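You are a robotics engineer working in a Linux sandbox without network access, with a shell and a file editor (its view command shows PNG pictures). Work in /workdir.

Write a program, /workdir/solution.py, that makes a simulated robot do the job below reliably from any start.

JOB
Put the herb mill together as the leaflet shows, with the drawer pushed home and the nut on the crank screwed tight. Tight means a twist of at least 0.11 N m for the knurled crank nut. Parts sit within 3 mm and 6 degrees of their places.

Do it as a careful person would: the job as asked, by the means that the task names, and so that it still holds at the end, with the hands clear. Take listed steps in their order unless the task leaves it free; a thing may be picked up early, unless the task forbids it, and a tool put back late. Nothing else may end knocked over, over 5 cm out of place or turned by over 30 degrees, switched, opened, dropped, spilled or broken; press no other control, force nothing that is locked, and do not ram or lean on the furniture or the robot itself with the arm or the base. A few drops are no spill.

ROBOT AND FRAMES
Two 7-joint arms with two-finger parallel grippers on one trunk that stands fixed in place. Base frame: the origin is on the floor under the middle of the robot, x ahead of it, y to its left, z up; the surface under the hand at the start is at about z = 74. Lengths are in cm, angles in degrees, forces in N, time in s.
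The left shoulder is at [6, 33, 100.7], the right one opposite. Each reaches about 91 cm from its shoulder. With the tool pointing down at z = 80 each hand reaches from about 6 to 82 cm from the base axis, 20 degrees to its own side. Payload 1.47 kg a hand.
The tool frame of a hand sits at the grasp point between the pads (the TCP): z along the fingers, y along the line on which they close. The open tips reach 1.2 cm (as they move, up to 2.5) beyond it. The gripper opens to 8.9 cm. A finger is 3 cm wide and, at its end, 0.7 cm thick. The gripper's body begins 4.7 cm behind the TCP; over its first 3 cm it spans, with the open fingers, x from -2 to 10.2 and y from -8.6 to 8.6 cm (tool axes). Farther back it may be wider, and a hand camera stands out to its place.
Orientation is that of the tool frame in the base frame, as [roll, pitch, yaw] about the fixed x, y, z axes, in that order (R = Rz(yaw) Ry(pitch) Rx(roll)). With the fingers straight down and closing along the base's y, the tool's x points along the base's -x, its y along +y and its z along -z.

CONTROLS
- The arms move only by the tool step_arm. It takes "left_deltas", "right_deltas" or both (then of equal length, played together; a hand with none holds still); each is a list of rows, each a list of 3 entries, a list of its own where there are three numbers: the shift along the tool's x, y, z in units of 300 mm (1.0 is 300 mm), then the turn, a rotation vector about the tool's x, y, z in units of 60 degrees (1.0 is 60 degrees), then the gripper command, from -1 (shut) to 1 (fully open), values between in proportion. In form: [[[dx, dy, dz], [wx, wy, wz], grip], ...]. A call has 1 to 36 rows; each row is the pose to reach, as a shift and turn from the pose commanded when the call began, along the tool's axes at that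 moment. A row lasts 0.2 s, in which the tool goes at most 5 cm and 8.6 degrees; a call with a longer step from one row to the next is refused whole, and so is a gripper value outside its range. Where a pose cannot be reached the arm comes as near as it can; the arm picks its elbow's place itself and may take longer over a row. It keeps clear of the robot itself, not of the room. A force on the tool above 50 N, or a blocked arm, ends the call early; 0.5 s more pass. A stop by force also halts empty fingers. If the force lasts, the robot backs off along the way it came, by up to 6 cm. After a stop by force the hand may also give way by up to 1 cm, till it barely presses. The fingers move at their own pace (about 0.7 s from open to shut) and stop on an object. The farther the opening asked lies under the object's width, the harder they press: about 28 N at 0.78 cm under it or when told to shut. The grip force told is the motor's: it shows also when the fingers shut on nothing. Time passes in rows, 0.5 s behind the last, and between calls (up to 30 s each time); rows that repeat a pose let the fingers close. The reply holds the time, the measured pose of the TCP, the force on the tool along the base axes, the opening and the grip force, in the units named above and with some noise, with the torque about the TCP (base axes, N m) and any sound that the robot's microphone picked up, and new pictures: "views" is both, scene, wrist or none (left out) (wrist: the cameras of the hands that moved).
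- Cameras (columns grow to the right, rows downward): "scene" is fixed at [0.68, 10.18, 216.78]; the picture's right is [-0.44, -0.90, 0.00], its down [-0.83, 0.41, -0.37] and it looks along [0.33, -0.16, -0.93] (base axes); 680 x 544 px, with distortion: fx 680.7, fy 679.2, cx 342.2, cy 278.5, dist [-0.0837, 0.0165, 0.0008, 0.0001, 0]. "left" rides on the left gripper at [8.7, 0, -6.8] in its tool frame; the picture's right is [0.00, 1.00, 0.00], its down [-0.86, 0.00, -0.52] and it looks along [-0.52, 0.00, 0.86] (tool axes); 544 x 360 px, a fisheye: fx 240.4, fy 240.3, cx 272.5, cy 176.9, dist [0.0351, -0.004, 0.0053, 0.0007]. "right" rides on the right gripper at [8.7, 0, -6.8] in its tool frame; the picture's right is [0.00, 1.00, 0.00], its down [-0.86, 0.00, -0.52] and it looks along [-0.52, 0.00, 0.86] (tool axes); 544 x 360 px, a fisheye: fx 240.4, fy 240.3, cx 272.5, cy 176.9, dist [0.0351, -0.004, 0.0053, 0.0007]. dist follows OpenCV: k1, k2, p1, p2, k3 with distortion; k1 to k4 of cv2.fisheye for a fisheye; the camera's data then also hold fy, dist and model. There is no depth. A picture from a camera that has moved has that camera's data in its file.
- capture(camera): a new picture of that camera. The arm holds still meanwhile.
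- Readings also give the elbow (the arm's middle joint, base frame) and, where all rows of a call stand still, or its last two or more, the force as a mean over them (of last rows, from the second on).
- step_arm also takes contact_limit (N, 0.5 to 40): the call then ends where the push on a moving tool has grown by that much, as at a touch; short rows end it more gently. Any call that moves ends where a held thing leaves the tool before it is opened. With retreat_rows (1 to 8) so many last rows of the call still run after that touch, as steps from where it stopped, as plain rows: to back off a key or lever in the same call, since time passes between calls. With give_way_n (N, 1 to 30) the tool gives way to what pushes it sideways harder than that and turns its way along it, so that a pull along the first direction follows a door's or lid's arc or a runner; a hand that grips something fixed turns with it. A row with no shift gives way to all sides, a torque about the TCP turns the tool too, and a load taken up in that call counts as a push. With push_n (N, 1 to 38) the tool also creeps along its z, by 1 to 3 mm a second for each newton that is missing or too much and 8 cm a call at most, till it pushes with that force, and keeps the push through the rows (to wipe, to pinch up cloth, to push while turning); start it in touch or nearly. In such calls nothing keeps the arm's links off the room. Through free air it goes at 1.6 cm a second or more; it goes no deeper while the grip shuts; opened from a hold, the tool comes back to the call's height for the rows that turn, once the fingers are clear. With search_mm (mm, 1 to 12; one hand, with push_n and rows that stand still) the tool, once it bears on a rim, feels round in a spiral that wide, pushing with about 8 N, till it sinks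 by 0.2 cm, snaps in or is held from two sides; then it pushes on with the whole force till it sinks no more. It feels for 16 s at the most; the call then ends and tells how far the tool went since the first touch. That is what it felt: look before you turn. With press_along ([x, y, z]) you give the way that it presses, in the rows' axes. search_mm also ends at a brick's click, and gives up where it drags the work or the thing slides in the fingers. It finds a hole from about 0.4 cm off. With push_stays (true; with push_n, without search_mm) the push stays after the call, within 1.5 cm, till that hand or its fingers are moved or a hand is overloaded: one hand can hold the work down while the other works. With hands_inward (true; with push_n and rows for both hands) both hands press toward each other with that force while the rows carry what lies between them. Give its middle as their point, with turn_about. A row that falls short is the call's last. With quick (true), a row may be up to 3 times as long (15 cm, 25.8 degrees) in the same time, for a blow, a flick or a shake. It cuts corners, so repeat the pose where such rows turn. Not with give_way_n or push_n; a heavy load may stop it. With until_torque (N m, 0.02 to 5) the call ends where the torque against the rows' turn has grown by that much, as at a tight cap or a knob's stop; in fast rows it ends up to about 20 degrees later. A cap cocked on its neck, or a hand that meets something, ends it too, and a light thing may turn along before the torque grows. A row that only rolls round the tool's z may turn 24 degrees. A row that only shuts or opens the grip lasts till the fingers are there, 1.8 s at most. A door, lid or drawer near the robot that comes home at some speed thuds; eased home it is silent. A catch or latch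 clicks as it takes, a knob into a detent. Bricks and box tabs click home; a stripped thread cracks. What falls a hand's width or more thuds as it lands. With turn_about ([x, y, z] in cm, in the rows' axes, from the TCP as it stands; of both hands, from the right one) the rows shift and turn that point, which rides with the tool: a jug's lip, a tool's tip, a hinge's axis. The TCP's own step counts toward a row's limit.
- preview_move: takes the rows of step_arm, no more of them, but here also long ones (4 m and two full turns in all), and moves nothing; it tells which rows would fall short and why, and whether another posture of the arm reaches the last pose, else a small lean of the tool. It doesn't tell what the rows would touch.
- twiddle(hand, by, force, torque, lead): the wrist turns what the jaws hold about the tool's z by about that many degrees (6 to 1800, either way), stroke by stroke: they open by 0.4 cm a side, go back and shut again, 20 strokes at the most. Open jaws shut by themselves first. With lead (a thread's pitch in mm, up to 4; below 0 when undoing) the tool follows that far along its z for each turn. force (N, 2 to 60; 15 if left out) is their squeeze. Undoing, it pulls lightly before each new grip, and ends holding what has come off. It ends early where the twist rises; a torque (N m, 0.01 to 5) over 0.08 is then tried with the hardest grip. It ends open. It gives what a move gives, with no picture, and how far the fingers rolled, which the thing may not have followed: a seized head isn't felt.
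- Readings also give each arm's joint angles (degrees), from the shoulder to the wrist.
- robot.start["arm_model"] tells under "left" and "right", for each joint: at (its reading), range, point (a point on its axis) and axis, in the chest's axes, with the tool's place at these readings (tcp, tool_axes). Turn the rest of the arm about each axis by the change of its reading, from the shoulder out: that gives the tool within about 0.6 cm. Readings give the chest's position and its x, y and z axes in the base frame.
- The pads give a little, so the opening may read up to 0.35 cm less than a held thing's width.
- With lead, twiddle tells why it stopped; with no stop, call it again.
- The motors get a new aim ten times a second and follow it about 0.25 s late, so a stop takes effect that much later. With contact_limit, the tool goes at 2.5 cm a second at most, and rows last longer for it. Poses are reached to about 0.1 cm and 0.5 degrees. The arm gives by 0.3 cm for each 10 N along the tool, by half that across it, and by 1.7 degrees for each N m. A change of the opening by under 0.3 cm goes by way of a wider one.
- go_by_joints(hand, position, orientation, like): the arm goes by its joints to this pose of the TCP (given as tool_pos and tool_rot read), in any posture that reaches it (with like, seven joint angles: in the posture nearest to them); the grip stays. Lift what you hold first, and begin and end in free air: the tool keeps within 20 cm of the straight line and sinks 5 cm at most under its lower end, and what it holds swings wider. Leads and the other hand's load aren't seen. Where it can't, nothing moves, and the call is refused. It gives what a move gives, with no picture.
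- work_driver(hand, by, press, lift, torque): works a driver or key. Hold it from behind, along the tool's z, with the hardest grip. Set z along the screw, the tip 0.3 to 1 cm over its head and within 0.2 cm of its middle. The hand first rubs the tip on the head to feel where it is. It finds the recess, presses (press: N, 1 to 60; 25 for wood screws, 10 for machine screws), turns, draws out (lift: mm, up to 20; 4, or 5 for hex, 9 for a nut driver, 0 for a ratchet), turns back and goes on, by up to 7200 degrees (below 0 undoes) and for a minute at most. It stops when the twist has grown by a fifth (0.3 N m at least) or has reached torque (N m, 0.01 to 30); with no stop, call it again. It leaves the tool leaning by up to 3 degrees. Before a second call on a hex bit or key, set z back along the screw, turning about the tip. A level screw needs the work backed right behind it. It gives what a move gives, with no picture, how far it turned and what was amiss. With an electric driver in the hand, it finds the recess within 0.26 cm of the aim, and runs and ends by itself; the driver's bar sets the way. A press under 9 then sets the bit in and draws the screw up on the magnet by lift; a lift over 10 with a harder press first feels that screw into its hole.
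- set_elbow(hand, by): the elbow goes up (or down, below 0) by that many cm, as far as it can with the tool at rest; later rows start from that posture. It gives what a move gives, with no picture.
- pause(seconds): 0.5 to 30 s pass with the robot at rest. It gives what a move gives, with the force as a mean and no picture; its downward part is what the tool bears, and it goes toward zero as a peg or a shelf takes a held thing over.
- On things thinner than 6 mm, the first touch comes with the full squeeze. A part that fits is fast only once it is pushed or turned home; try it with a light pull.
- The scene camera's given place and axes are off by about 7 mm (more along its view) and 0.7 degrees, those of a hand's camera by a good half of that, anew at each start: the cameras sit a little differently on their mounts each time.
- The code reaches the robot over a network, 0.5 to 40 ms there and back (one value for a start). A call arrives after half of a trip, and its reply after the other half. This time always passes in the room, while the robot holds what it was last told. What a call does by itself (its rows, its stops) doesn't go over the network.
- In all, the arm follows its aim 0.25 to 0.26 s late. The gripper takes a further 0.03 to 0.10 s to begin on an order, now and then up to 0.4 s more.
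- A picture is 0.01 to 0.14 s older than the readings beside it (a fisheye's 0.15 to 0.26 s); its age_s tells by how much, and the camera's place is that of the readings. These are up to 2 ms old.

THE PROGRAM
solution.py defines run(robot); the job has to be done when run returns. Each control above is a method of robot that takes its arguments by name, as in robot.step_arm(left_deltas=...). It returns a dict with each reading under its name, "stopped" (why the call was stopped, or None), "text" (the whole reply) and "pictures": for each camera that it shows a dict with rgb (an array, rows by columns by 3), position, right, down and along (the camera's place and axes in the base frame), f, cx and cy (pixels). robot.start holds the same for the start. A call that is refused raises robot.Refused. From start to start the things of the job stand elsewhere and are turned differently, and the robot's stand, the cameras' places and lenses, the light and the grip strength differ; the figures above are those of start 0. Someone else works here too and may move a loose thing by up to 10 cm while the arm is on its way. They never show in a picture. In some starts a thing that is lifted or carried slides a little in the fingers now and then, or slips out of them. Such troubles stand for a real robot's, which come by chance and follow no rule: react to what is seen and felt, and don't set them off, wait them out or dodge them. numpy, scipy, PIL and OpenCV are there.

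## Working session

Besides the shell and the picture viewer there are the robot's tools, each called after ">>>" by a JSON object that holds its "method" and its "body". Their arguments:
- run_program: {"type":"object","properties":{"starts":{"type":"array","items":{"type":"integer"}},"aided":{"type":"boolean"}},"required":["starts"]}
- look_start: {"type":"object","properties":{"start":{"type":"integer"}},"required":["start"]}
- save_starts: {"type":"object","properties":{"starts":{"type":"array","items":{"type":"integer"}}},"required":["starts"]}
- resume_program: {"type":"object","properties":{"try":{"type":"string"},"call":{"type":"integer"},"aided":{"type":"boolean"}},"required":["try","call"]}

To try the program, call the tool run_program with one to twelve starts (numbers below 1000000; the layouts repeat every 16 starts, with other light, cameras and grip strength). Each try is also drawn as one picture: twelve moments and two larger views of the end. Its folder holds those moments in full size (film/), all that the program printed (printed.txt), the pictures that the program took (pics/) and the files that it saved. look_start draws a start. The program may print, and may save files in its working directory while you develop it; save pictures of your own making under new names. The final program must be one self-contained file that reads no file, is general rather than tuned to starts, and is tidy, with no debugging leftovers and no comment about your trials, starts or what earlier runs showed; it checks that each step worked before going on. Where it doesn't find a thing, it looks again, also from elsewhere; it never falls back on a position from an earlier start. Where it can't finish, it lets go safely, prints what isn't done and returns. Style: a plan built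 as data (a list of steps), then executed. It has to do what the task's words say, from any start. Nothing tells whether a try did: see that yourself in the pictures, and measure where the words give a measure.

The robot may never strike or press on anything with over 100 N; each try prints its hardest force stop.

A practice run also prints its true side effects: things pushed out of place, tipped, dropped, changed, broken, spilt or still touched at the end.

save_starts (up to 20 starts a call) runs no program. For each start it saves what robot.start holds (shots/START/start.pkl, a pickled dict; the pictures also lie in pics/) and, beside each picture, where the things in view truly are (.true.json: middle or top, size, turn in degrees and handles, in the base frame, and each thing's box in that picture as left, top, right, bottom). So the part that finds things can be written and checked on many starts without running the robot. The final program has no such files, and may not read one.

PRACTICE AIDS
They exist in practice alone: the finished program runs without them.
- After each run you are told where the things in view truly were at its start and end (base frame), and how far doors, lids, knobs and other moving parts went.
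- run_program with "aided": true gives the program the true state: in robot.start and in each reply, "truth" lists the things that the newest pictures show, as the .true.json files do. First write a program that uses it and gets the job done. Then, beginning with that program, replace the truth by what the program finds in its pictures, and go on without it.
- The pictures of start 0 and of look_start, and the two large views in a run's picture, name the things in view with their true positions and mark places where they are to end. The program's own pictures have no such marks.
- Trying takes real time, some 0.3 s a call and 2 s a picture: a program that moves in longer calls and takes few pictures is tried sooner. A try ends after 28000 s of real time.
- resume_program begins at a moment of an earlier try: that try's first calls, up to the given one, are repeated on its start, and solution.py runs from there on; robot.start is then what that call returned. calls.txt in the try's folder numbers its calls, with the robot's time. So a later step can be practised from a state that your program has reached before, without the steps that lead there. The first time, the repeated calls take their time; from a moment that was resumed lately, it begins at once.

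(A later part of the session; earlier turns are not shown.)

```bash
cd /workdir && cat src/6_planning.py
```

```text
# ------------------------------------------------------------------------------------- planning

HOVER, TRAVEL_GAP = 5.0, 2.0
MARGIN_COSTS = {1.5: 0, 0.75: 8, 0.3: 25, 0: 60}
LEANS = (0, 8, 16, 24, 32, 45, 58, 70, 90, 110, 122, 135, 148, 164, 180)
TIPPINGS = (0, 20, 35, 72, 80, 90, 180)
DRAWER_RELEASE = 3.9
BLOCKER_BEARINGS = (105, 95, 115, 85, 125, 75, 135)


def lift_needed(heights, tool, cloud):
    """How far a cloud of points that rides with the tool dips into the things below it."""
    points = place(tool, cloud)
    return float(np.max(heights[cells_of(points)] - points[:, 2]))


def plan_route(heights, hand, line, cloud, keep_low):
    """Rows that follow a line of poses but pass over everything, straight or in a bow round what is tall."""
    start, goal = line[0], line[-1]
    across = np.cross(origin(goal) - origin(start), UP)
    apart = np.abs(np.subtract.outer(range(len(line)), range(len(line))))
    routes = []
    for bow in (0, 0.2, -0.2, 0.4, -0.4):
        poses = [shift(*bow * np.sin(np.pi * i / (len(line) - 1)) * across) @ pose for i, pose in enumerate(line)]
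        levels = np.array([pose[2, 3] for pose in poses])
        floors = np.full(len(poses), min(levels)) if keep_low else levels
        needs = np.maximum(levels + [lift_needed(heights, pose, cloud) + TRAVEL_GAP for pose in poses], floors)
        needs[[0, -1]] = np.maximum(needs[[0, -1]], levels[[0, -1]])
        needs = np.max(needs - 2.5 * np.maximum(apart - 1, 0), axis=1)
        poses = [shift(z=need - level) @ pose for pose, need, level in zip(poses, needs, levels)]
        beyond = sum(norm(wrist_of(hand, pose)) > MOST_STRETCH or not reachable(hand, pose) for pose in poses)
        routes.append((10 * abs(bow) + np.mean(needs) + np.max(needs) + 3 * beyond, poses))
    poses = min(routes, key=lambda route: route[0])[1]
    stops = [start, poses[0], *poses, poses[-1], goal, goal]
    return [row for a, b in zip(stops, stops[1:]) for row in between(a, b, 4.6, 8.3)]


def aimed(target, distance, orientation):
    """The tool pose in an orientation from which the camera faces a target."""
    eye = orientation @ MOUNT
    return shift(*target - distance * eye[:3, 2] - origin(eye)) @ orientation


def plan_viewpoint(scene, hand, target, distance, subject=(), turned=0, lean=30):
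    """The free pose nearest to the wish from which nothing but the subject stands before the target."""
    heights, screens = scene.ceiling(), scene.heights(0.5, subject)
    ahead = bearing(hand, target)
    options = product((0, 2, 4, 7, 10, 14), range(-120, 121, 30), range(0, 70, 5))
    for further, by, tipped in sorted(options, key=lambda o: 4 * o[0] + abs(o[1]) / 3 + abs(o[2] - lean)):
        tool = aimed(target, distance + further, pointing(ahead + turned + by, leaning(tipped, ahead)))
        sight = target + np.linspace(0.12, 1, 60)[:, None] * (origin(tool @ MOUNT) - target)
        if (reachable(hand, tool) and lift_needed(screens, np.eye(4), sight) < 0
                and lift_needed(heights, tool, hand_cloud(FULL_OPENING)) < -TRAVEL_GAP):
            return tool
    raise Setback(f"the {hand} hand finds no place to look from")


@dataclass
class Grasp:
    """A part in a hand: tool is the tool's pose in the part's frame, goal the pose the part is taken to.

    sag is how much lower than that the part may hang.
    """
    name: str
    hand: str
    grip: Grip
    tool: np.ndarray
    goal: np.ndarray = None
    sag: float = 0.0

    def cloud(self):
        skin = place(inverse(self.tool), SHAPES[self.name].skin(0.4))
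        return np.vstack([skin, 2 * skin + (0, 0, self.sag / 2)]) if self.sag else skin

    def clears_part(self):
        hand = place(self.tool, np.vstack([hand_cloud(self.grip.opening), hand_cloud(self.grip.width + 0.4)]))
        return not SHAPES[self.name].holds(hand[norm(hand) < 14], 0.05).any()


@lru_cache(maxsize=None)
def grasps_of(name, fitting):
    """Each way to hold a part, as (cost, grip, the tool's pose in the part's frame)."""
    part, grasps = PARTS[name], []
    leans = sorted({side * lean for lean in LEANS for side in (1, -1) if lean <= part.lean or not fitting})
    for rank, grip in enumerate(part.grips):
        for yaw, lean, aside, depth in product(grip.yaws, leans, (0, 0.9, -0.9), DEPTHS):
            cost = 12 * rank + 12 * abs(aside) + 25 * (DEPTHS[0] - depth)
            if not fitting or (grip.fits and (lean or not cost)):
                grasps.append((cost, grip, grip.tool(yaw, lean, aside, depth)))
    return grasps


def approach_of(name, goal, fitting):
    """The poses that a part passes on its last stretch to a goal."""
    if not fitting:
        return [goal, shift(z=HOVER) @ goal]
    part = PARTS[name]
    entry = goal @ shift(*-(part.lead_in + 1.5) * np.array(part.way))
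    return [goal @ shift(y=-DRAWER_RELEASE) if name == DRAWER else goal, entry, shift(z=1.5) @ entry]


def can_deliver(hand, grip, tool, poses, heights, spare=0.0):
    return (all(reachable(hand, pose @ tool, spare) for pose in poses)
            and all(lift_needed(heights, pose @ tool, hand_cloud(grip.opening)) < -0.05 for pose in poses))


def can_raise(pose):
    """Whether some hand can take a part that lies on its side from the end that belongs on top."""
    top = heading(pose[:3, 2])
    tool = shift(*origin(pose) + 3 * UP) @ pointing(top, leaning(32, top + 180))
    return any(reachable(hand, shift(z=HOVER) @ tool, 1) for hand in HANDS)


def plan_goal(grasp, goals, heights, fitting, tipping=0):
    """The best of some goals to which a grasp can take its part. tipping tilts the part about the pads."""
    name, hand, tool = grasp.name, grasp.hand, grasp.tool
    if tipping:
        tip_over = min((turn(*side * tipping * tool[:3, 1]) for side in (1, -1)), key=lambda by: (by @ tool)[2, 2])
        if place(resting(name, tip_over) @ tool, hand_cloud(grasp.grip.opening))[:, 2].min() < TABLE:
            return None
        goals = [(cost, lying(name, tip_over, *place(goal, SHAPES[name].middle)[:2], yaw_of(goal)))
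                 for cost, goal in goals]
        goals = [(cost, goal) for cost, goal in goals if tipping != 90 or can_raise(goal)]
    for _, goal in sorted(goals, key=lambda goal: goal[0] + abs(twist(hand, goal[1] @ tool)) / 25):
        if can_deliver(hand, grasp.grip, tool, approach_of(name, goal, fitting), heights):
            return goal
    return None


def free_grasps(scene, name, hands, fitting):
    """The grasps for which there is room where the part lies, best first."""
    pose, options = scene.pose(name), []
    on_axis = norm((origin(pose) - origin(scene.pose(BODY)))[:2]) < 1
    around = {margin: scene.heights(margin, [name, *scene.mill()] if on_axis else [name]) for margin in MARGIN_COSTS}
    for hand, (cost, grip, tool) in product(hands, grasps_of(name, fitting)):
        at = pose @ tool
        if at[2, 2] < -0.5 and abs(at[2, 1]) < 0.5 and reachable(hand, at) and reachable(hand, shift(z=HOVER) @ at):
            cost += angle_between(at[:3, 2], -UP) + 30 * abs(at[2, 1])
            cost += abs(twist(hand, at)) / 25 + norm(wrist_of(hand, at)) / 4
            options += [(cost + extra, margin, Grasp(name, hand, grip, tool)) for margin, extra in MARGIN_COSTS.items()]
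    seen = set()
    for _, margin, grasp in sorted(options, key=lambda option: option[0]):
        grip, at, key = grasp.grip, pose @ grasp.tool, (grasp.hand, id(grasp.tool))
        widths = grip.opening, (grip.opening + grip.width) / 2, grip.width
        if key not in seen and all(lift_needed(around[margin], at, hand_cloud(width)) < -0.05 for width in widths):
            seen.add(key)
            if grasp.clears_part():
                yield grasp


def plan_grasp(scene, name, goals, fitting):
    """The best grasp that is free both at the part and at one of the goals listed for its hand.

    A part that has fallen over is set down as nearly upright as the hand can turn it in one go.
    """
    heights = scene.heights(0.75, [name, *scene.mill()] if fitting else [name])
    tilt = 0 if fitting or name == SPINDLE else tilt_of(scene.pose(name))
    for tipping in (angle for angle in TIPPINGS if angle < tilt - 30 or angle == 90 * round(tilt / 90)):
        for grasp in free_grasps(scene, name, goals, fitting):
            grasp.goal = plan_goal(grasp, goals[grasp.hand], heights, fitting, tipping)
            if grasp.goal is not None:
                return grasp
    return None


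def seats_of(name, body):
    return [body @ shift(*PARTS[name].seat) @ turn(z=yaw) for yaw in PARTS[name].yaws]


def hands_for(name):
    """The right hand screws the nut, since the left one has to block the crank."""
    return ("right",) if name == NUT else HANDS


def fitters(name, body, heights, spare=0.0):
    """The hands that can fit a part with the body in a pose."""
    grip = PARTS[name].grips[0]
    upright = [(grip, grip.tool(yaw)) for yaw in grip.yaws]
    seat = seats_of(name, body)[0]
    return [hand for hand in hands_for(name)
            if any(can_deliver(hand, *grasp, approach_of(name, seat, True), heights, spare) for grasp in upright)]


def elbow_room(free):
    """How far each cell is from the nearest one that is not free."""
    return cv2.distanceTransform(np.uint8(free), cv2.DIST_L2, 5) * CELL


def plan_spots(scene, name, site, keep_out):
    """Bare places from which a part can be taken and fitted, for each hand that might bring it there."""
    shape, heights = SHAPES[name], scene.heights(0.75, [name])
    takers = fitters(name, site, scene.heights(0.75, scene.movable()))
    attitude = PARTS[name].fallen[0] if name == SPINDLE else np.eye(4)
    grasps = [grasp for grasp in grasps_of(name, True) if (attitude @ grasp[2])[2, 2] < -0.85
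              and abs((attitude @ grasp[2])[2, 1]) < 0.1]

    def handy(pose):
        return any(can_deliver(hand, grip, tool, approach_of(name, pose, False), heights, spare=1)
                   and any(reachable(hand, seat @ tool) for seat in seats_of(name, site))
                   for hand, (_, grip, tool) in product(takers, grasps))

    radius = norm(((shape.points - shape.middle) @ attitude[:3, :3].T)[:, :2]).max()
    room = elbow_room(scene.bare & (heights < TABLE + 0.1) & ~keep_out) - radius
    ranges = {hand: norm((CELLS - SHOULDER[hand])[..., :2]) for hand in HANDS}
    fair = (room > 1.8) & (elbow_room(heights < TABLE + 7) > 12)
    fair &= np.any([np.abs(ranges[hand] - 48) < 14 for hand in takers], axis=0)
    distances = norm((CELLS - place(scene.pose(name), shape.middle))[..., :2])
    spots = {hand: [] for hand in HANDS}
    for hand in HANDS:
        costs = distances / 4 + 2 * np.maximum(5 - room, 0) + np.abs(ranges[hand] - 52) / 4
        costs[~fair | (np.abs(ranges[hand] - 50) > 16) | (SIDE[hand] * CELLS[..., 1] < 4 - MOST_CROSSING)] = np.inf
        for _ in range(4):
            cell = np.unravel_index(costs.argmin(), GRID)
            if np.isfinite(costs[cell]):
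                poses = [lying(name, attitude, *CELLS[cell][:2], yaw) for yaw in range(0, 360, 30)]
                spots[hand] += [(costs[cell], pose) for pose in poses if handy(pose)]
                costs[norm(CELLS - CELLS[cell]) < 7] = np.inf
    return spots


def work_area(body, site):
    """The cells that the body crosses on its way to the site, and those the drawer needs in front of it."""
    base = Box(6.6, 6.6, 0).corners()
    runway = Box(5, (-19, -6), 0).corners()
    return area_of(np.vstack([place(body, base), place(site, base)]), 2) | area_of(place(site, runway), 2)


def in_the_way(scene, area, spared=()):
    return [name for name in scene.loose()
            if name not in spared and area[cells_of(place(scene.pose(name), SHAPES[name].points))].any()]


PUSH_OPENING = 6.0


def plan_push(body, site, heights):
    """Open fingers hook behind a side or a corner of the body's top and draw it. Returns (hand, start, end)."""
    line = origin(site) - origin(body)
    yaw = heading(-line) + wrap(yaw_of(body) - heading(-line), 45)
    edge = 7.7 - PUSH_OPENING / 2 if abs(wrap(yaw - yaw_of(body), 90)) > 20 else 5.45
    start = shift(*origin(body) + (edge + 0.7) * towards(yaw) + 9 * UP) @ pointing(yaw, leaning(24, yaw)) @ shift(x=1.47)
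    end = shift(*line * (1 + 1.3 / norm(line))) @ start
    poses = [shift(z=HOVER) @ start, start, end, shift(z=HOVER) @ end]
    for hand in sorted(HANDS, key=lambda hand: norm(wrist_of(hand, start))):
        if (all(reachable(hand, pose) for pose in poses)
                and all(lift_needed(heights, pose, hand_cloud(PUSH_OPENING)) < 0 for pose in between(start, end, 3, 8) + [start])):
            return hand, start, end
    return None


def plan_site(scene):
    """Where to build the mill: a place near the body at which both hands can work. Returns (site, push)."""
    body = scene.pose(BODY)
    fixed = scene.heights(0.75, scene.movable())
    spindle = [SPINDLE] if is_flat(scene.pose(SPINDLE)) else []

    def workable(site, spare):
        tops = {hand: shift(*origin(site) + 26.5 * UP) @ pointing(bearing(hand, origin(site))) for hand in HANDS}
        return all(reachable(hand, top, spare) for hand, top in tops.items()) and fitters(DRAWER, site, fixed, spare)

    if workable(body, 0.3):
        return body, None
    options = []
    for x, y in product(range(42, 63, 2), range(-14, 15, 2)):
        site = standing(x, y, yaw_of(body))
        distance, takers = norm(origin(site) - origin(body)), workable(site, 2.0)
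        if distance > 1.5 and takers:
            base = Box(6.6, 6.6, 0).corners()
            track = area_of(np.vstack([place(body, base), place(site, base)]), 0.5) & ~area_of(place(body, base), 0.75)
            push = plan_push(body, site, fixed)
            if push and (scene.ground[track] == TABLE).all() and scene.table[track].all():
                crowd = len(in_the_way(scene, work_area(body, site), spindle))
                handover = nearest_hand(origin(scene.pose(DRAWER))) not in takers
                options.append((distance + 6 * (crowd + handover), site, push))
    if not options:
        raise Setback("there is no place to build the mill that both hands reach")
    return min(options, key=lambda option: option[0])[1:]
```

```bash
cd /workdir && sed -n 1,340p src/7_job.py
```

```text
# ------------------------------------------------------------------------------------------ job

STATIONS = ((48, 42, 37), (68, 42, 34), (68, 15, 34), (48, 15, 37))
MORE_STATIONS = ((42, 28, 40), (58, 50, 34), (58, 28, 32), (78, 28, 32), (58, 13, 32))
WIGGLES = [np.zeros(3)] + [radius * towards(angle) for radius, step in ((0.13, 90), (0.27, 60)) for angle in range(0, 360, step)]
NOWHERE = np.zeros(GRID, bool)
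PITCH, THREAD_START, TIGHT = 0.125, 0.82, 0.15
STROKE, CRANK_END = 170, 3.5


class Job:
    """The skills that the plan is made of. Each raises Setback when its own check fails."""

    def __init__(self, robot):
        self.robot, self.arms, self.scene = robot, Arms(robot), Scene()
        self.mounts = {hand: MOUNT for hand in HANDS}
        self.calibrated = False
        self.held = None

    # moving

    def travel(self, goals, opening=None):
        """Takes hands to poses, over whatever is in between."""
        heights, paths = self.scene.ceiling(), {}
        for hand, goal in goals.items():
            carrying = self.held is not None and self.held.hand == hand
            clouds = [hand_cloud(round(self.arms.width(hand), 1))]
            if carrying:
                clouds.append(self.held.cloud())
            elif opening is not None:
                self.arms.grip[hand] = opening
                clouds.append(hand_cloud(opening))
            paths[hand] = plan_route(heights, hand, self.arms.sweep(hand, goal), np.vstack(clouds), carrying)
        stopped = self.arms.play(paths)
        self.check_hold()
        if stopped:
            raise Setback(f"a move ended early: {stopped}")
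        for hand in goals:
            self.arms.tuck_elbow(hand)

    def park(self, hand):
        if norm(origin(self.arms.aim[hand]) - origin(REST[hand])) > 1:
            self.travel({hand: REST[hand]})
            self.arms.straighten(hand)

    def bring(self, hand, goal, opening=None):
        """One hand goes to work while the other keeps out of its way."""
        self.park(OTHER[hand])
        if self.held is None and self.arms.winding(hand) > 60:
            self.park(hand)
        self.travel({hand: goal}, opening)

    def check_hold(self):
        """Notices when the held part has dropped, or hangs from the fingers by something else."""
        grasp = self.held
        if grasp and abs(self.arms.width(grasp.hand) - grasp.grip.width) > 0.5:
            self.arms.set_grip(grasp.hand, 0)
            self.scene.fallen.add(grasp.name)
            width = self.arms.width(grasp.hand)
            if width < 0.15:
                self.held = None
                raise Setback(f"the {grasp.name} slipped out of the fingers")
            grasp.grip, grasp.sag = replace(grasp.grip, width=width, opening=min(width + 3, FULL_OPENING)), 8
            raise Setback(f"the {grasp.name} hangs askew in the fingers")

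    def release(self, rise=HOVER):
        hand, grip = self.held.hand, self.held.grip
        self.held = None
        self.arms.set_grip(hand, min(grip.opening, grip.width + 1.6))
        self.arms.nudge(hand, rise * UP, step=2, hold=1)

    # looking

    def shoot(self, hand):
        picture = self.robot.capture(camera=hand)["pictures"][hand]
        return View(picture, hand, self.arms.pose(hand), self.arms.width(hand), self.mounts)

    def look(self, hand, target, distance, subject, **wish):
        self.bring(hand, plan_viewpoint(self.scene, hand, target, distance, subject, **wish), FULL_OPENING)
        return self.shoot(hand)

    def look_around(self, hand, target, subject):
        """Close views of a point from the left, the front and the right."""
        wishes = (85, 10), (0, 45), (-85, 10)
        return [self.look(hand, target, 22, subject, turned=turned, lean=lean) for turned, lean in wishes]

    def tour(self, stations):
        """Both cameras look straight down on the table from a few places, mirrored left and right."""
        views, heights = [], self.scene.ceiling()
        for x, y, height in stations:
            goals = {hand: aimed(np.array([x, y * SIDE[hand], TABLE]), height, pointing(0, leaning(31, 0))) for hand in HANDS}
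            rises = {hand: lift_needed(heights, goal, hand_cloud(FULL_OPENING)) + TRAVEL_GAP for hand, goal in goals.items()}
            goals = {hand: shift(z=max(rises[hand], 0)) @ goal for hand, goal in goals.items() if rises[hand] < 10}
            if goals:
                self.travel(goals, FULL_OPENING)
            views += [self.shoot(hand) for hand in goals]
        return views

    def survey(self):
        """Finds the body and all loose parts anew; what is missed is sought from other places."""
        scene, views = self.scene, []
        scene.complete = False
        for stations, least_support in ((STATIONS, 0.55), (MORE_STATIONS, 0.45)):
            for hand in HANDS:
                self.park(hand)
            views += self.tour(stations)
            scene.map_table(views)
            body = scene.search_body(views)
            missing = [BODY]
            if body is not None:
                moved = inverse(scene.poses.get(BODY, body)) @ body
                if not self.calibrated or norm(origin(moved)) > 0.7 or norm(turn_of(moved)) > 6:
                    self.study_body(body, views)
                    scene.map_table(views)
                missing = scene.find_parts(views, least_support)
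                top = place(scene.pose(BODY), BODY_TOP * UP)
                missing = [name for name in missing if name not in scene.fallen or not self.examine(name, top)]
            if not missing:
                scene.complete = True
                return
        raise Setback(f"not found: {', '.join(missing)}")

    def study_body(self, body, earlier=()):
        """Measures the body from all round. The first time, this also calibrates both cameras."""
        scene, views = self.scene, list(earlier)
        scene.poses[BODY] = body
        for hand in HANDS:
            views += self.look_around(hand, origin(body) + 6 * UP, scene.mill())
        if self.calibrated:
            body, support = scene.measure(BODY, views, body, (1, 1, 0, 0, 0, 5), (20, 12, 8, 5, 3, 2, 2))
        else:
            self.mounts.update({hand: MOUNT for hand in HANDS})
            for chosen, reaches in ((earlier, (8, 5, 3)), (views, (8, 5, 3, 2, 2))):
                body, support = fit(chosen, SHAPES[BODY], body, (1, 1, 0, 0, 0, 5), reaches, mount_slack=6 * [0.4])
        if support < 0.45:
            raise Setback("the body does not match what the cameras see")
        scene.poses[BODY] = body
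        if not self.calibrated:
            self.find_mouth(views)
            self.calibrated = True

    def find_mouth(self, views):
        """The notches of the collar give the body's x axis, and the label on its front tells which way."""
        body = self.scene.best_turn(BODY, views, self.scene.pose(BODY), [])
        body = self.scene.pose(BODY) @ turn(z=90 * round(wrap(yaw_of(body) - yaw_of(self.scene.pose(BODY))) / 90))
        target = min((place(body, (0, y, 8)) for y in (16, -16)), key=lambda point: point[0])
        views = [*views, self.look(nearest_hand(target), target, 20, [BODY])]
        faces = [body, body @ turn(z=180)]
        evidence = [label_evidence(views, face) for face in faces]
        if abs(evidence[0] - evidence[1]) < 0.01:
            raise Setback("the front of the body cannot be made out")
        self.scene.poses[BODY] = faces[int(np.argmax(evidence))]

    def update(self, name, views, reaches=(5, 3, 2, 2)):
        """Measures a loose part again. Returns whether it is still about where it was."""
        before = self.scene.pose(name)
        if not is_flat(before):
            return self.scene.measure(name, views, before, NEAR, (3, 2))[1] > 0.33
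        pose, support = self.scene.measure(name, views, before, FLAT, reaches)
        if support < 0.4:
            return False
        if name == RING:
            pose = self.scene.best_turn(RING, views, pose, self.scene.things([RING]))
        self.scene.poses[name] = pose if name != SPINDLE else shift(*origin(pose) - origin(before)) @ before
        return True

    def examine(self, name, point):
        """Makes out from several sides how a part near a point lies. Returns whether it is there."""
        scene, hints = self.scene, [self.scene.poses[name]] if name in self.scene.poses else []
        on_mill = scene.over_body()[cells_of(point)]
        views = self.look_around(nearest_hand(point), point, [name, *scene.mill() * bool(on_mill)])
        support, pose = scene.scrutinise(name, views, point, hints + seats_of(name, scene.pose(BODY))[:int(on_mill)])
        if support > 0.45:
            scene.poses[name] = pose
            scene.fallen.discard(name)
        return support > 0.45

    def glance(self, name):
        """Looks at a part and checks that neither it nor one of its neighbours has been moved."""
        scene = self.scene
        middle = place(scene.pose(name), SHAPES[name].middle)
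        if name in scene.fallen or not is_flat(scene.pose(name)):
            if not self.examine(name, middle):
                raise Setback(f"the {name} is no longer where it was")
            return
        view = self.look(nearest_hand(middle), middle, 25, [name])
        others = [other for other in scene.poses if other != name and scene.in_plain_sight(other, view)]
        if not self.update(name, [view], (8, 5, 3, 2)) or any(
                scene.measure(other, [view], scene.pose(other), FREE, (3, 2))[1] < 0.33 for other in others):
            raise Setback("something has been moved")

    def check_seat(self, name, view, seat):
        """Measures a part on the mill and checks that it is down in its seat."""
        scene = self.scene
        slack = 0.12, 0.12, 0.5, 2, 8 if name == CRANK else 2, 4
        pose, support = scene.measure(name, [view], seat, slack, pivot=seat)
        gap = pose[2, 3] - seat[2, 3]
        if support < 0.35 or gap > PARTS[name].last_gap + 0.15:
            scene.forget(name)
            scene.fallen.add(name)
            raise Setback(f"the {name} is not in its seat")
        scene.seat(name, shift(z=-gap) @ pose)
        if SPINDLE in scene.seated:
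            upright = scene.pose(SPINDLE)
            pose, support = scene.measure(SPINDLE, [view], upright, (0.02, 0.02, 0.02, 1.5, 1.5, 0), pivot=upright)
            if support > 0.3:
                scene.seat(SPINDLE, pose)

    # taking and putting

    def pick(self, name, goals, fitting):
        """Takes a part for one of the goals. Returns False if no grasp suits."""
        scene, arms = self.scene, self.arms
        for _ in range(3):
            grasp = plan_grasp(scene, name, goals, fitting)
            if grasp is None:
                return False
            hand, before = grasp.hand, scene.pose(name)
            self.bring(hand, shift(z=HOVER) @ before @ grasp.tool, grasp.grip.opening)
            if not self.update(name, [self.shoot(hand)], (8, 5, 3, 2, 2)):
                raise Setback(f"the {name} is no longer where it was")
            change = inverse(before) @ scene.pose(name)
            if norm(origin(change)) < 0.4 and norm(turn_of(change)) < 8:
                break
        else:
            raise Setback(f"the {name} cannot be pinned down")
        tool = scene.pose(name) @ grasp.tool
        arms.move(hand, shift(z=HOVER - 1) @ tool)
        if arms.move(hand, tool, step=0.5, contact_limit=5) and norm(origin(arms.pose(hand)) - origin(tool)) > 0.3:
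            arms.nudge(hand, HOVER * UP)
            raise Setback(f"the fingers met something on their way to the {name}")
        arms.home_in(hand, tool, (0, 0, tip(grasp.grip.width)))
        arms.set_grip(hand, 0)
        self.held = grasp
        if abs(arms.width(hand) - grasp.grip.width) > 0.35:
            self.release()
            raise Setback(f"the fingers missed the {name}")
        scene.forget(name)
        return True

    def check_in_hand(self):
        """Measures how the held part sits in the fingers. A change too small for a slide counts only in part."""
        grasp = self.held
        view = self.shoot(grasp.hand)
        pose, pads = view.tool @ inverse(grasp.tool), view.tool @ shift(z=tip(grasp.grip.width) - 0.5)
        trials = [self.scene.measure(grasp.name, [view], shift(z=-sag) @ pose, (0.3, 0.03, 0.4, 0.5, 5, 0.5),
                                     (7, 4, 3, 2, 2), pads) for sag in (0, 0.5)]
        seen, support = max(trials, key=lambda trial: trial[1])
        if support < 0.4:
            raise Setback(f"the {grasp.name} has shifted in the fingers")
        slide = inverse(pose) @ seen
        if norm(origin(slide)) < 0.25 and norm(turn_of(slide)) < 2.5:
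            seen = pose @ shift(*origin(slide) / 3)
        grasp.tool = inverse(seen) @ view.tool
        return view

    def insert(self, seat, lead_in):
        """Feels the held part into a seat, trying a little to each side whenever it lands on a rim."""
        arms, hand, tool, name = self.arms, self.held.hand, self.held.tool, self.held.name
        part = PARTS[name]
        lever, axis, gap = place(inverse(tool), part.nose), seat[:3, :3] @ part.way, lead_in
        across = np.array([[1, 0, 0], np.cross(part.way, [1, 0, 0])])
        pattern = [shift(*wiggle[:2] @ across) for wiggle in WIGGLES]
        pattern[5:5] = [turn(z=by) for by in part.twists]
        tries, rim = list(pattern), lead_in
        while tries:
            offset = tries.pop(0)
            if gap > 1.6 and abs(yaw_of(offset)) > 0:
                continue
            goal = seat @ offset @ tool
            arms.home_in(hand, shift(*-gap * axis) @ goal, lever, axis)
            arms.move(hand, shift(*0.6 * axis) @ goal, step=0.25, contact_limit=3)
            self.check_hold()
            left = (origin(goal) - origin(arms.pose(hand))) @ axis
            if left < part.last_gap:
                return
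            if left < rim - 0.8:
                seat, tries, rim = seat @ offset, pattern[1:], left
            gap = min(left + 0.35, lead_in)
            arms.nudge(hand, -0.4 * axis)
        arms.nudge(hand, -(lead_in + 1 - gap) * axis, step=0.5)
        raise Setback(f"the {name} does not go in")

    def put_down(self):
        """Sets the held part down at its goal on the table, or the spindle back in its stand."""
        grasp, arms = self.held, self.arms
        upright = tilt_of(grasp.goal) < 1
        into_stand = grasp.name == SPINDLE and upright
        self.bring(grasp.hand, shift(z=grasp.sag + (4 if into_stand else 2.2)) @ grasp.goal @ grasp.tool)
        if into_stand:
            self.check_in_hand()
            self.insert(grasp.goal, 2.5)
        else:
            arms.move(grasp.hand, shift(z=-1) @ grasp.goal @ grasp.tool, step=0.3, contact_limit=3)
        self.scene.poses[grasp.name] = grasp.goal
        if not upright:
            self.scene.fallen.add(grasp.name)
        self.release()

    def set_aside(self, name, site, keep_out):
        """Moves a part to a bare spot, where it stands level and is easy to take."""
        if not self.pick(name, plan_spots(self.scene, name, site, keep_out), fitting=False):
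            raise Setback(f"no hand can take the {name}")
        self.put_down()

    def runway(self):
        body = self.scene.pose(BODY)
        return NOWHERE if DRAWER in self.scene.seated else work_area(body, body)

    def fetch(self, name, seats):
        """Takes a part so that it can be fitted, setting it down once in between if need be."""
        scene = self.scene
        for _ in range(6):
            self.glance(name)
            goals = {hand: [(0, seat) for seat in seats()] for hand in hands_for(name)}
            if (is_flat(scene.pose(name)) or name == SPINDLE) and self.pick(name, goals, fitting=True):
                return
            self.set_aside(name, scene.pose(BODY), self.runway())
        raise Setback(f"the {name} cannot be taken the right way")

    def present(self):
        """Holds the part in front of its seat and measures it and the mill together. Returns the seat."""
        grasp, scene = self.held, self.scene
        self.bring(grasp.hand, approach_of(grasp.name, grasp.goal, True)[1] @ grasp.tool)
        planned, before = grasp.tool, scene.pose(BODY)
        view = self.check_in_hand()
        slide = inverse(planned) @ grasp.tool
        if norm(turn_of(slide)) > 7 or norm(origin(slide)) > 1:
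            raise Setback(f"the {grasp.name} has slid in the fingers")
        if view.shows(place(before, SHAPES[BODY].points)).mean() < 0.25:
            return grasp.goal
        held = [(SHAPES[grasp.name], view.tool @ inverse(grasp.tool))]
        body, support = scene.measure(BODY, [view], before, (0.2, 0.2, 0, 0, 0, 0.3), (4, 3, 2, 2), held=held)
        if support < 0.35:
            raise Setback("the body is no longer where it was")
        scene.poses[BODY] = body
        return body @ inverse(before) @ grasp.goal
```

```bash
cd /workdir && sed -n 341,700p src/7_job.py
```

```text
    def over_spindle(self, seat):
        """A seat moved sideways to where the top of the spindle has been seen."""
        top = place(self.scene.pose(SPINDLE), (0, 0, 12.5))
        return shift(*(top - origin(seat))[:2]) @ seat

    # the steps of the plan

    def make_room(self):
        """Brings the body to where both hands reach it and clears the table in front of its mouth."""
        scene = self.scene
        for _ in range(12):
            body = scene.pose(BODY)
            site, push = plan_site(scene)
            area = work_area(body, site)
            crowd = in_the_way(scene, area, [SPINDLE] if push else [SPINDLE, DRAWER])
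            if crowd:
                self.glance(crowd[0])
                self.set_aside(crowd[0], site, area | (norm(CELLS - origin(site)) < 19))
            elif push:
                self.draw_body(site, *push)
            else:
                return
        raise Setback("the body is not yet within reach")

    def draw_body(self, site, hand, start, end):
        arms = self.arms
        self.bring(hand, shift(z=HOVER) @ start, PUSH_OPENING)
        if arms.move(hand, start, step=0.5, contact_limit=4):
            arms.nudge(hand, HOVER * UP)
            raise Setback("the fingers did not get behind the body")
        stopped = arms.move(hand, end, step=0.6)
        back = origin(start) - origin(end)
        for goal in 2 * [shift(*2.2 * back / norm(back)) @ arms.aim[hand]]:
            arms.move(hand, goal, step=1)
        arms.nudge(hand, HOVER * UP)
        self.scene.poses[BODY] = site
        if stopped:
            raise Setback(f"drawing the body ended early: {stopped}")
        self.study_body(site)

    def slide_drawer_in(self):
        scene, arms = self.scene, self.arms
        self.make_room()
        self.fetch(DRAWER, lambda: seats_of(DRAWER, scene.pose(BODY)))
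        if in_the_way(scene, self.runway(), [SPINDLE]):
            raise Setback("something lies in front of the mouth")
        seat, hand = self.present() @ shift(z=0.06), self.held.hand
        self.insert(seat @ shift(y=-8.4), 0.9)
        deep = seat @ shift(y=-DRAWER_RELEASE) @ self.held.tool
        for _ in range(3):
            left = (origin(deep) - origin(arms.pose(hand))) @ seat[:3, 1]
            if left > 0.5:
                arms.nudge(hand, left * seat[:3, 1], step=0.3, give_way_n=1.5, contact_limit=10)
                self.check_hold()
        left = (origin(deep) - origin(arms.pose(hand))) @ seat[:3, 1]
        if left > 1:
            arms.nudge(hand, (left - 7) * seat[:3, 1], step=0.5, give_way_n=1.5)
            raise Setback("the drawer jams")
        scene.seat(DRAWER, seat @ shift(y=-DRAWER_RELEASE - left, z=-0.06))
        self.release()

    def push_drawer_home(self):
        """Shut fingers push on the knob till the drawer stops."""
        scene, arms = self.scene, self.arms
        body = scene.pose(BODY)
        home = seats_of(DRAWER, body)[0]
        options = [(hand, pointing(yaw_of(body) + yaw)) for hand in HANDS for yaw in (-90, 90)]
        heights, cloud = scene.heights(0.75, scene.mill()), hand_cloud(0.0)
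        for hand, down in sorted(options, key=lambda option: norm(origin(arms.aim[option[0]]) - origin(home))):
            start, end = (shift(*place(pose, (0, y, 3.7))) @ down for pose, y in ((scene.pose(DRAWER), -8.3), (home, -7.55)))
            if all(reachable(hand, pose) and lift_needed(heights, pose, cloud) < 0 for pose in (start, end)):
                break
        else:
            raise Setback("no hand gets behind the knob")
        self.bring(hand, shift(z=HOVER) @ start, 0.0)
        if arms.move(hand, start, step=0.5, contact_limit=4):
            arms.nudge(hand, HOVER * UP)
            raise Setback("the fingers did not get behind the knob")
        for limit in (8, 12):
            arms.move(hand, shift(*0.8 * body[:3, 1]) @ end, step=0.3, contact_limit=limit)
            left = (origin(end) - origin(arms.pose(hand))) @ body[:3, 1]
            if left < 0.2:
                break
        arms.nudge(hand, -1.5 * body[:3, 1])
        arms.nudge(hand, (HOVER + 2) * UP)
        scene.seat(DRAWER, home @ shift(y=-max(left, 0)))
        view = self.look(hand, place(home, (0, -7, 3)), 20, scene.mill())
        pose, support = scene.measure(DRAWER, [view], scene.pose(DRAWER), (0.1, 0.5, 0.05, 0.3, 0.3, 0.3), pivot=home)
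        if support < 0.35 or origin(inverse(home) @ pose)[1] < -0.25:
            raise Setback("the drawer is not home")

    def mount(self, name):
        """Puts a part on the mill from above."""
        scene, part = self.scene, PARTS[name]
        self.fetch(name, lambda: self.crank_seats() if name == CRANK else seats_of(name, scene.pose(BODY)))
        seat, hand = self.present(), self.held.hand
        if name == COVER:
            self.insert(self.over_spindle(seat) @ shift(z=2), part.lead_in - 2)
            self.insert(seat, 1.0)
        else:
            seat = self.over_spindle(seat) if name == CRANK else seat
            self.insert(seat, part.lead_in)
        placed = self.arms.pose(hand) @ inverse(self.held.tool)
        seat = standing(*origin(placed)[:2], yaw_of(placed), seat[2, 3])
        scene.seat(name, seat)
        self.release(max(TABLE + 23 - self.arms.aim[hand][2, 3], HOVER))
        self.check_seat(name, self.shoot(hand), seat @ turn(y=8) if name == CRANK else seat)

    def crank_seats(self):
        """The crank goes on the square in any turn that leaves room for the finger that will block it."""
        body = self.scene.pose(BODY)
        seats = seats_of(CRANK, standing(*origin(body)[:2], yaw_of(self.scene.pose(SPINDLE))))
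        return [seat for seat in seats if abs(wrap(yaw_of(seat) - BLOCKER_BEARINGS[0])) > 40]

    def stroke_start(self, point):
        return bearing("right", point) + 58

    def start_nut(self):
        """Sets the nut on the thread, turns it on and pulls lightly to feel that it has caught."""
        scene, arms = self.scene, self.arms
        self.fetch(NUT, lambda: seats_of(NUT, scene.pose(BODY)))
        grasp = self.held
        grasp.goal = grasp.goal @ turn(z=self.stroke_start(origin(grasp.goal)) - yaw_of(grasp.goal @ grasp.tool))
        entry = self.over_spindle(self.present()) @ shift(z=THREAD_START)
        self.insert(entry, 0.9)
        for _ in range(2):
            arms.move("right", arms.aim["right"] @ turn(z=STROKE / 2), push_n=3)
        down = arms.aim["right"]
        caught = arms.nudge("right", 0.45 * UP, step=0.1, contact_limit=2)
        self.check_hold()
        if not caught:
            arms.nudge("right", 2 * UP)
            raise Setback("the nut has not caught the thread")
        arms.move("right", down)
        scene.seat(NUT, standing(*origin(down @ inverse(grasp.tool))[:2], z=entry[2, 3] - PITCH * STROKE / 360))
        self.release()

    def find_crank(self):
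        """Looks down on the mill and measures where the crank points and where the nut is."""
        scene = self.scene
        view = self.look("right", origin(scene.pose(CRANK)), 19, scene.mill())
        hub = origin(scene.pose(CRANK))
        starts = [shift(*hub) @ turn(z=yaw) @ turn(y=tilt_of(scene.pose(CRANK))) for yaw in range(0, 360, 10)]
        rough = max(starts, key=lambda pose: scene.measure(CRANK, [view], pose, (0, 0, 0, 0, 3, 5), (6, 3), pose)[1])
        pose, support = scene.measure(CRANK, [view], rough, (0.2, 0.2, 0.05, 1, 5, 5), (6, 4, 3, 2), rough)
        if support < 0.4:
            raise Setback("the crank is not to be seen on the mill")
        scene.seat(CRANK, pose)
        pose, support = scene.measure(NUT, [view], scene.pose(NUT), (0.2, 0.2, 0.05, 0, 0, 0))
        if support < 0.4:
            raise Setback("the nut is not to be seen on the spindle")
        scene.seat(NUT, pose)

    def reach_for_nut(self):
        nut, grip = origin(self.scene.pose(NUT)), PARTS[NUT].grips[0]
        tool = shift(*nut) @ grip.tool(self.stroke_start(nut))
        self.travel({"right": shift(z=HOVER) @ tool}, grip.opening)
        if self.arms.move("right", tool, step=0.5, contact_limit=4):
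            self.arms.nudge("right", HOVER * UP)
            raise Setback("the fingers met something on their way to the nut")
        self.arms.home_in("right", tool)
        return tool

    def stroke(self, tool, angle, sink, **options):
        """Takes the nut afresh at the start of the wrist's range and turns it clockwise."""
        arms, grip = self.arms, PARTS[NUT].grips[0]
        if angle_between(arms.aim["right"][:3, 0], tool[:3, 0]) > 2:
            arms.set_grip("right", grip.width + 0.9)
            arms.move("right", tool, swing=22)
        arms.set_grip("right", 0)
        if abs(arms.width("right") - grip.width) > 0.35:
            raise Setback("the fingers missed the nut")
        return arms.move("right", shift(z=-sink) @ tool @ turn(z=angle), **options)

    def leave_nut(self):
        self.arms.set_grip("right", PARTS[NUT].grips[0].opening)
        self.arms.nudge("right", (HOVER + 2) * UP)

    def tighten_nut(self):
        """The left hand holds a finger in the way of the crank's knob while the right one screws."""
        scene, arms = self.scene, self.arms
        self.find_crank()
        axis, crank = origin(scene.pose(BODY)), yaw_of(scene.pose(CRANK))
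        side = next(angle for angle in BLOCKER_BEARINGS if abs(wrap(crank - angle)) > 29)
        blocker = shift(*axis + 5.5 * towards(side) + 19.6 * UP) @ pointing(side, leaning(70, side + 180)) @ shift(z=-tip(0))
        outside = shift(*12 * towards(side) + 2 * UP) @ blocker
        self.park("right")
        self.travel({"left": outside}, 0.0)
        try:
            if arms.move("left", blocker, step=1, contact_limit=4):
                raise Setback("the left hand met something on its way to the crank")
            tool = self.reach_for_nut()
            try:
                self.run_nut_down(tool)
            finally:
                self.leave_nut()
        finally:
            arms.nudge("left", 0.5 * towards(side - 90))
            arms.move("left", outside, step=1.5)

    def run_nut_down(self, tool):
        scene, arms = self.scene, self.arms
        seat_level = TABLE + PARTS[NUT].seat[2]
        for _ in range(22):
            sink = np.clip(scene.pose(NUT)[2, 3] - seat_level, 0, PITCH * STROKE / 360)
            stopped = self.stroke(tool, STROKE, sink, swing=22, until_torque=0.1)
            if stopped:
                break
            tool = shift(z=-sink) @ tool
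            scene.seat(NUT, shift(z=-sink) @ scene.pose(NUT))
        for _ in range(3):
            stopped = arms.twiddle("right", by=720, force=15, torque=TIGHT, lead=10 * PITCH)
            if "torque asked" in str(stopped):
                scene.seat(NUT, standing(*origin(scene.pose(NUT))[:2], z=seat_level))
                scene.seat(CRANK, shift(*origin(scene.pose(CRANK))))
                return
        raise Setback("the nut does not get tight")

    def turn_crank(self):
        """Turns the crank, by the nut and in the tightening sense, to where the leaflet shows it."""
        scene = self.scene
        for _ in range(5):
            self.find_crank()
            angle = wrap(yaw_of(scene.pose(CRANK)) - yaw_of(scene.pose(BODY)) - CRANK_END - 170) + 170
            if abs(angle) < 1.5:
                return
            tool = self.reach_for_nut()
            try:
                self.stroke(tool, min(angle, STROKE), 0, swing=8)
            finally:
                self.leave_nut()
        raise Setback("the crank does not point the right way")

    def inspect(self):
        """A last look at the finished mill."""
        scene = self.scene
        views = [self.look(hand, place(scene.pose(BODY), (0, 0, 14)), 24, scene.mill(), lean=lean)
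                 for hand, lean in (("right", 5), ("left", 5))]
        for name in (HOPPER, COVER, CRANK, NUT):
            seat = seats_of(name, scene.pose(BODY))[0]
            pose, support = scene.measure(name, views, seat, (0.3, 0.3, 0.02, 2, 2, 5), pivot=seat)
            if support < 0.35 or norm(origin(pose) - origin(seat)) > 0.4:
                raise Setback(f"the {name} is not in its place")

    def clear_hands(self):
        for hand in HANDS:
            self.park(hand)

    # setbacks

    def recover(self):
        """Puts down what a hand still holds and looks at the whole table again."""
        if self.held:
            self.unload()
        self.survey()

    def unload(self):
        grasp, scene = self.held, self.scene
        scene.poses[grasp.name] = self.arms.pose(grasp.hand) @ inverse(grasp.tool)
        spots = plan_spots(scene, grasp.name, scene.pose(BODY), self.runway())[grasp.hand]
        if grasp.name == SPINDLE and not grasp.sag:
            spots += [(-99, scene.stand @ turn(z=yaw)) for yaw in ROUND]
        scene.forget(grasp.name)
        goals = (plan_goal(grasp, spots, scene.heights(0.75), False, tipping) for tipping in TIPPINGS)
        grasp.goal = next((goal for goal in goals if goal is not None), None)
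        if grasp.goal is None:
            self.let_go()
        else:
            self.put_down()

    def let_go(self):
        """Lowers whatever is still held until it rests on something, and opens the hand."""
        if self.held:
            self.scene.fallen.add(self.held.name)
            self.arms.nudge(self.held.hand, -30 * UP, step=0.5, contact_limit=3)
            self.release()


# ----------------------------------------------------------------------------------------- plan

@dataclass(frozen=True)
class Step:
    task: str
    skill: object
    arguments: tuple = ()


PLAN = [
    Step("find the body and the parts", Job.survey),
    Step("slide the drawer into the body", Job.slide_drawer_in),
    Step("push the drawer home", Job.push_drawer_home),
    Step("seat the ring burr in the notches", Job.mount, (RING,)),
    Step("set the spindle through the ring", Job.mount, (SPINDLE,)),
    Step("put the hopper on", Job.mount, (HOPPER,)),
    Step("put the cover on", Job.mount, (COVER,)),
    Step("put the crank on the square", Job.mount, (CRANK,)),
    Step("start the nut on its thread", Job.start_nut),
    Step("screw the nut tight", Job.tighten_nut),
    Step("turn the crank to the side", Job.turn_crank),
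    Step("check the finished mill", Job.inspect),
    Step("take the hands away", Job.clear_hands),
]
ATTEMPTS = 9


def attempt(job, step):
    """Does one step, looking again and repeating it after a setback. Returns whether it worked."""
    for count in range(ATTEMPTS):
        try:
            if count and step.skill is not Job.survey:
                job.recover()
            step.skill(job, *step.arguments)
            return True
        except (Setback, job.robot.Refused) as setback:
            print(f"{step.task}: {setback}")
    return False


def run(robot):
    job = Job(robot)
    for index, step in enumerate(PLAN):
        if not attempt(job, step):
            print("Not done: " + "; ".join(left.task for left in PLAN[index:-1]))
            with suppress(Setback, robot.Refused):
                job.let_go()
                job.clear_hands()
            return
    print("The herb mill is put together.")
```

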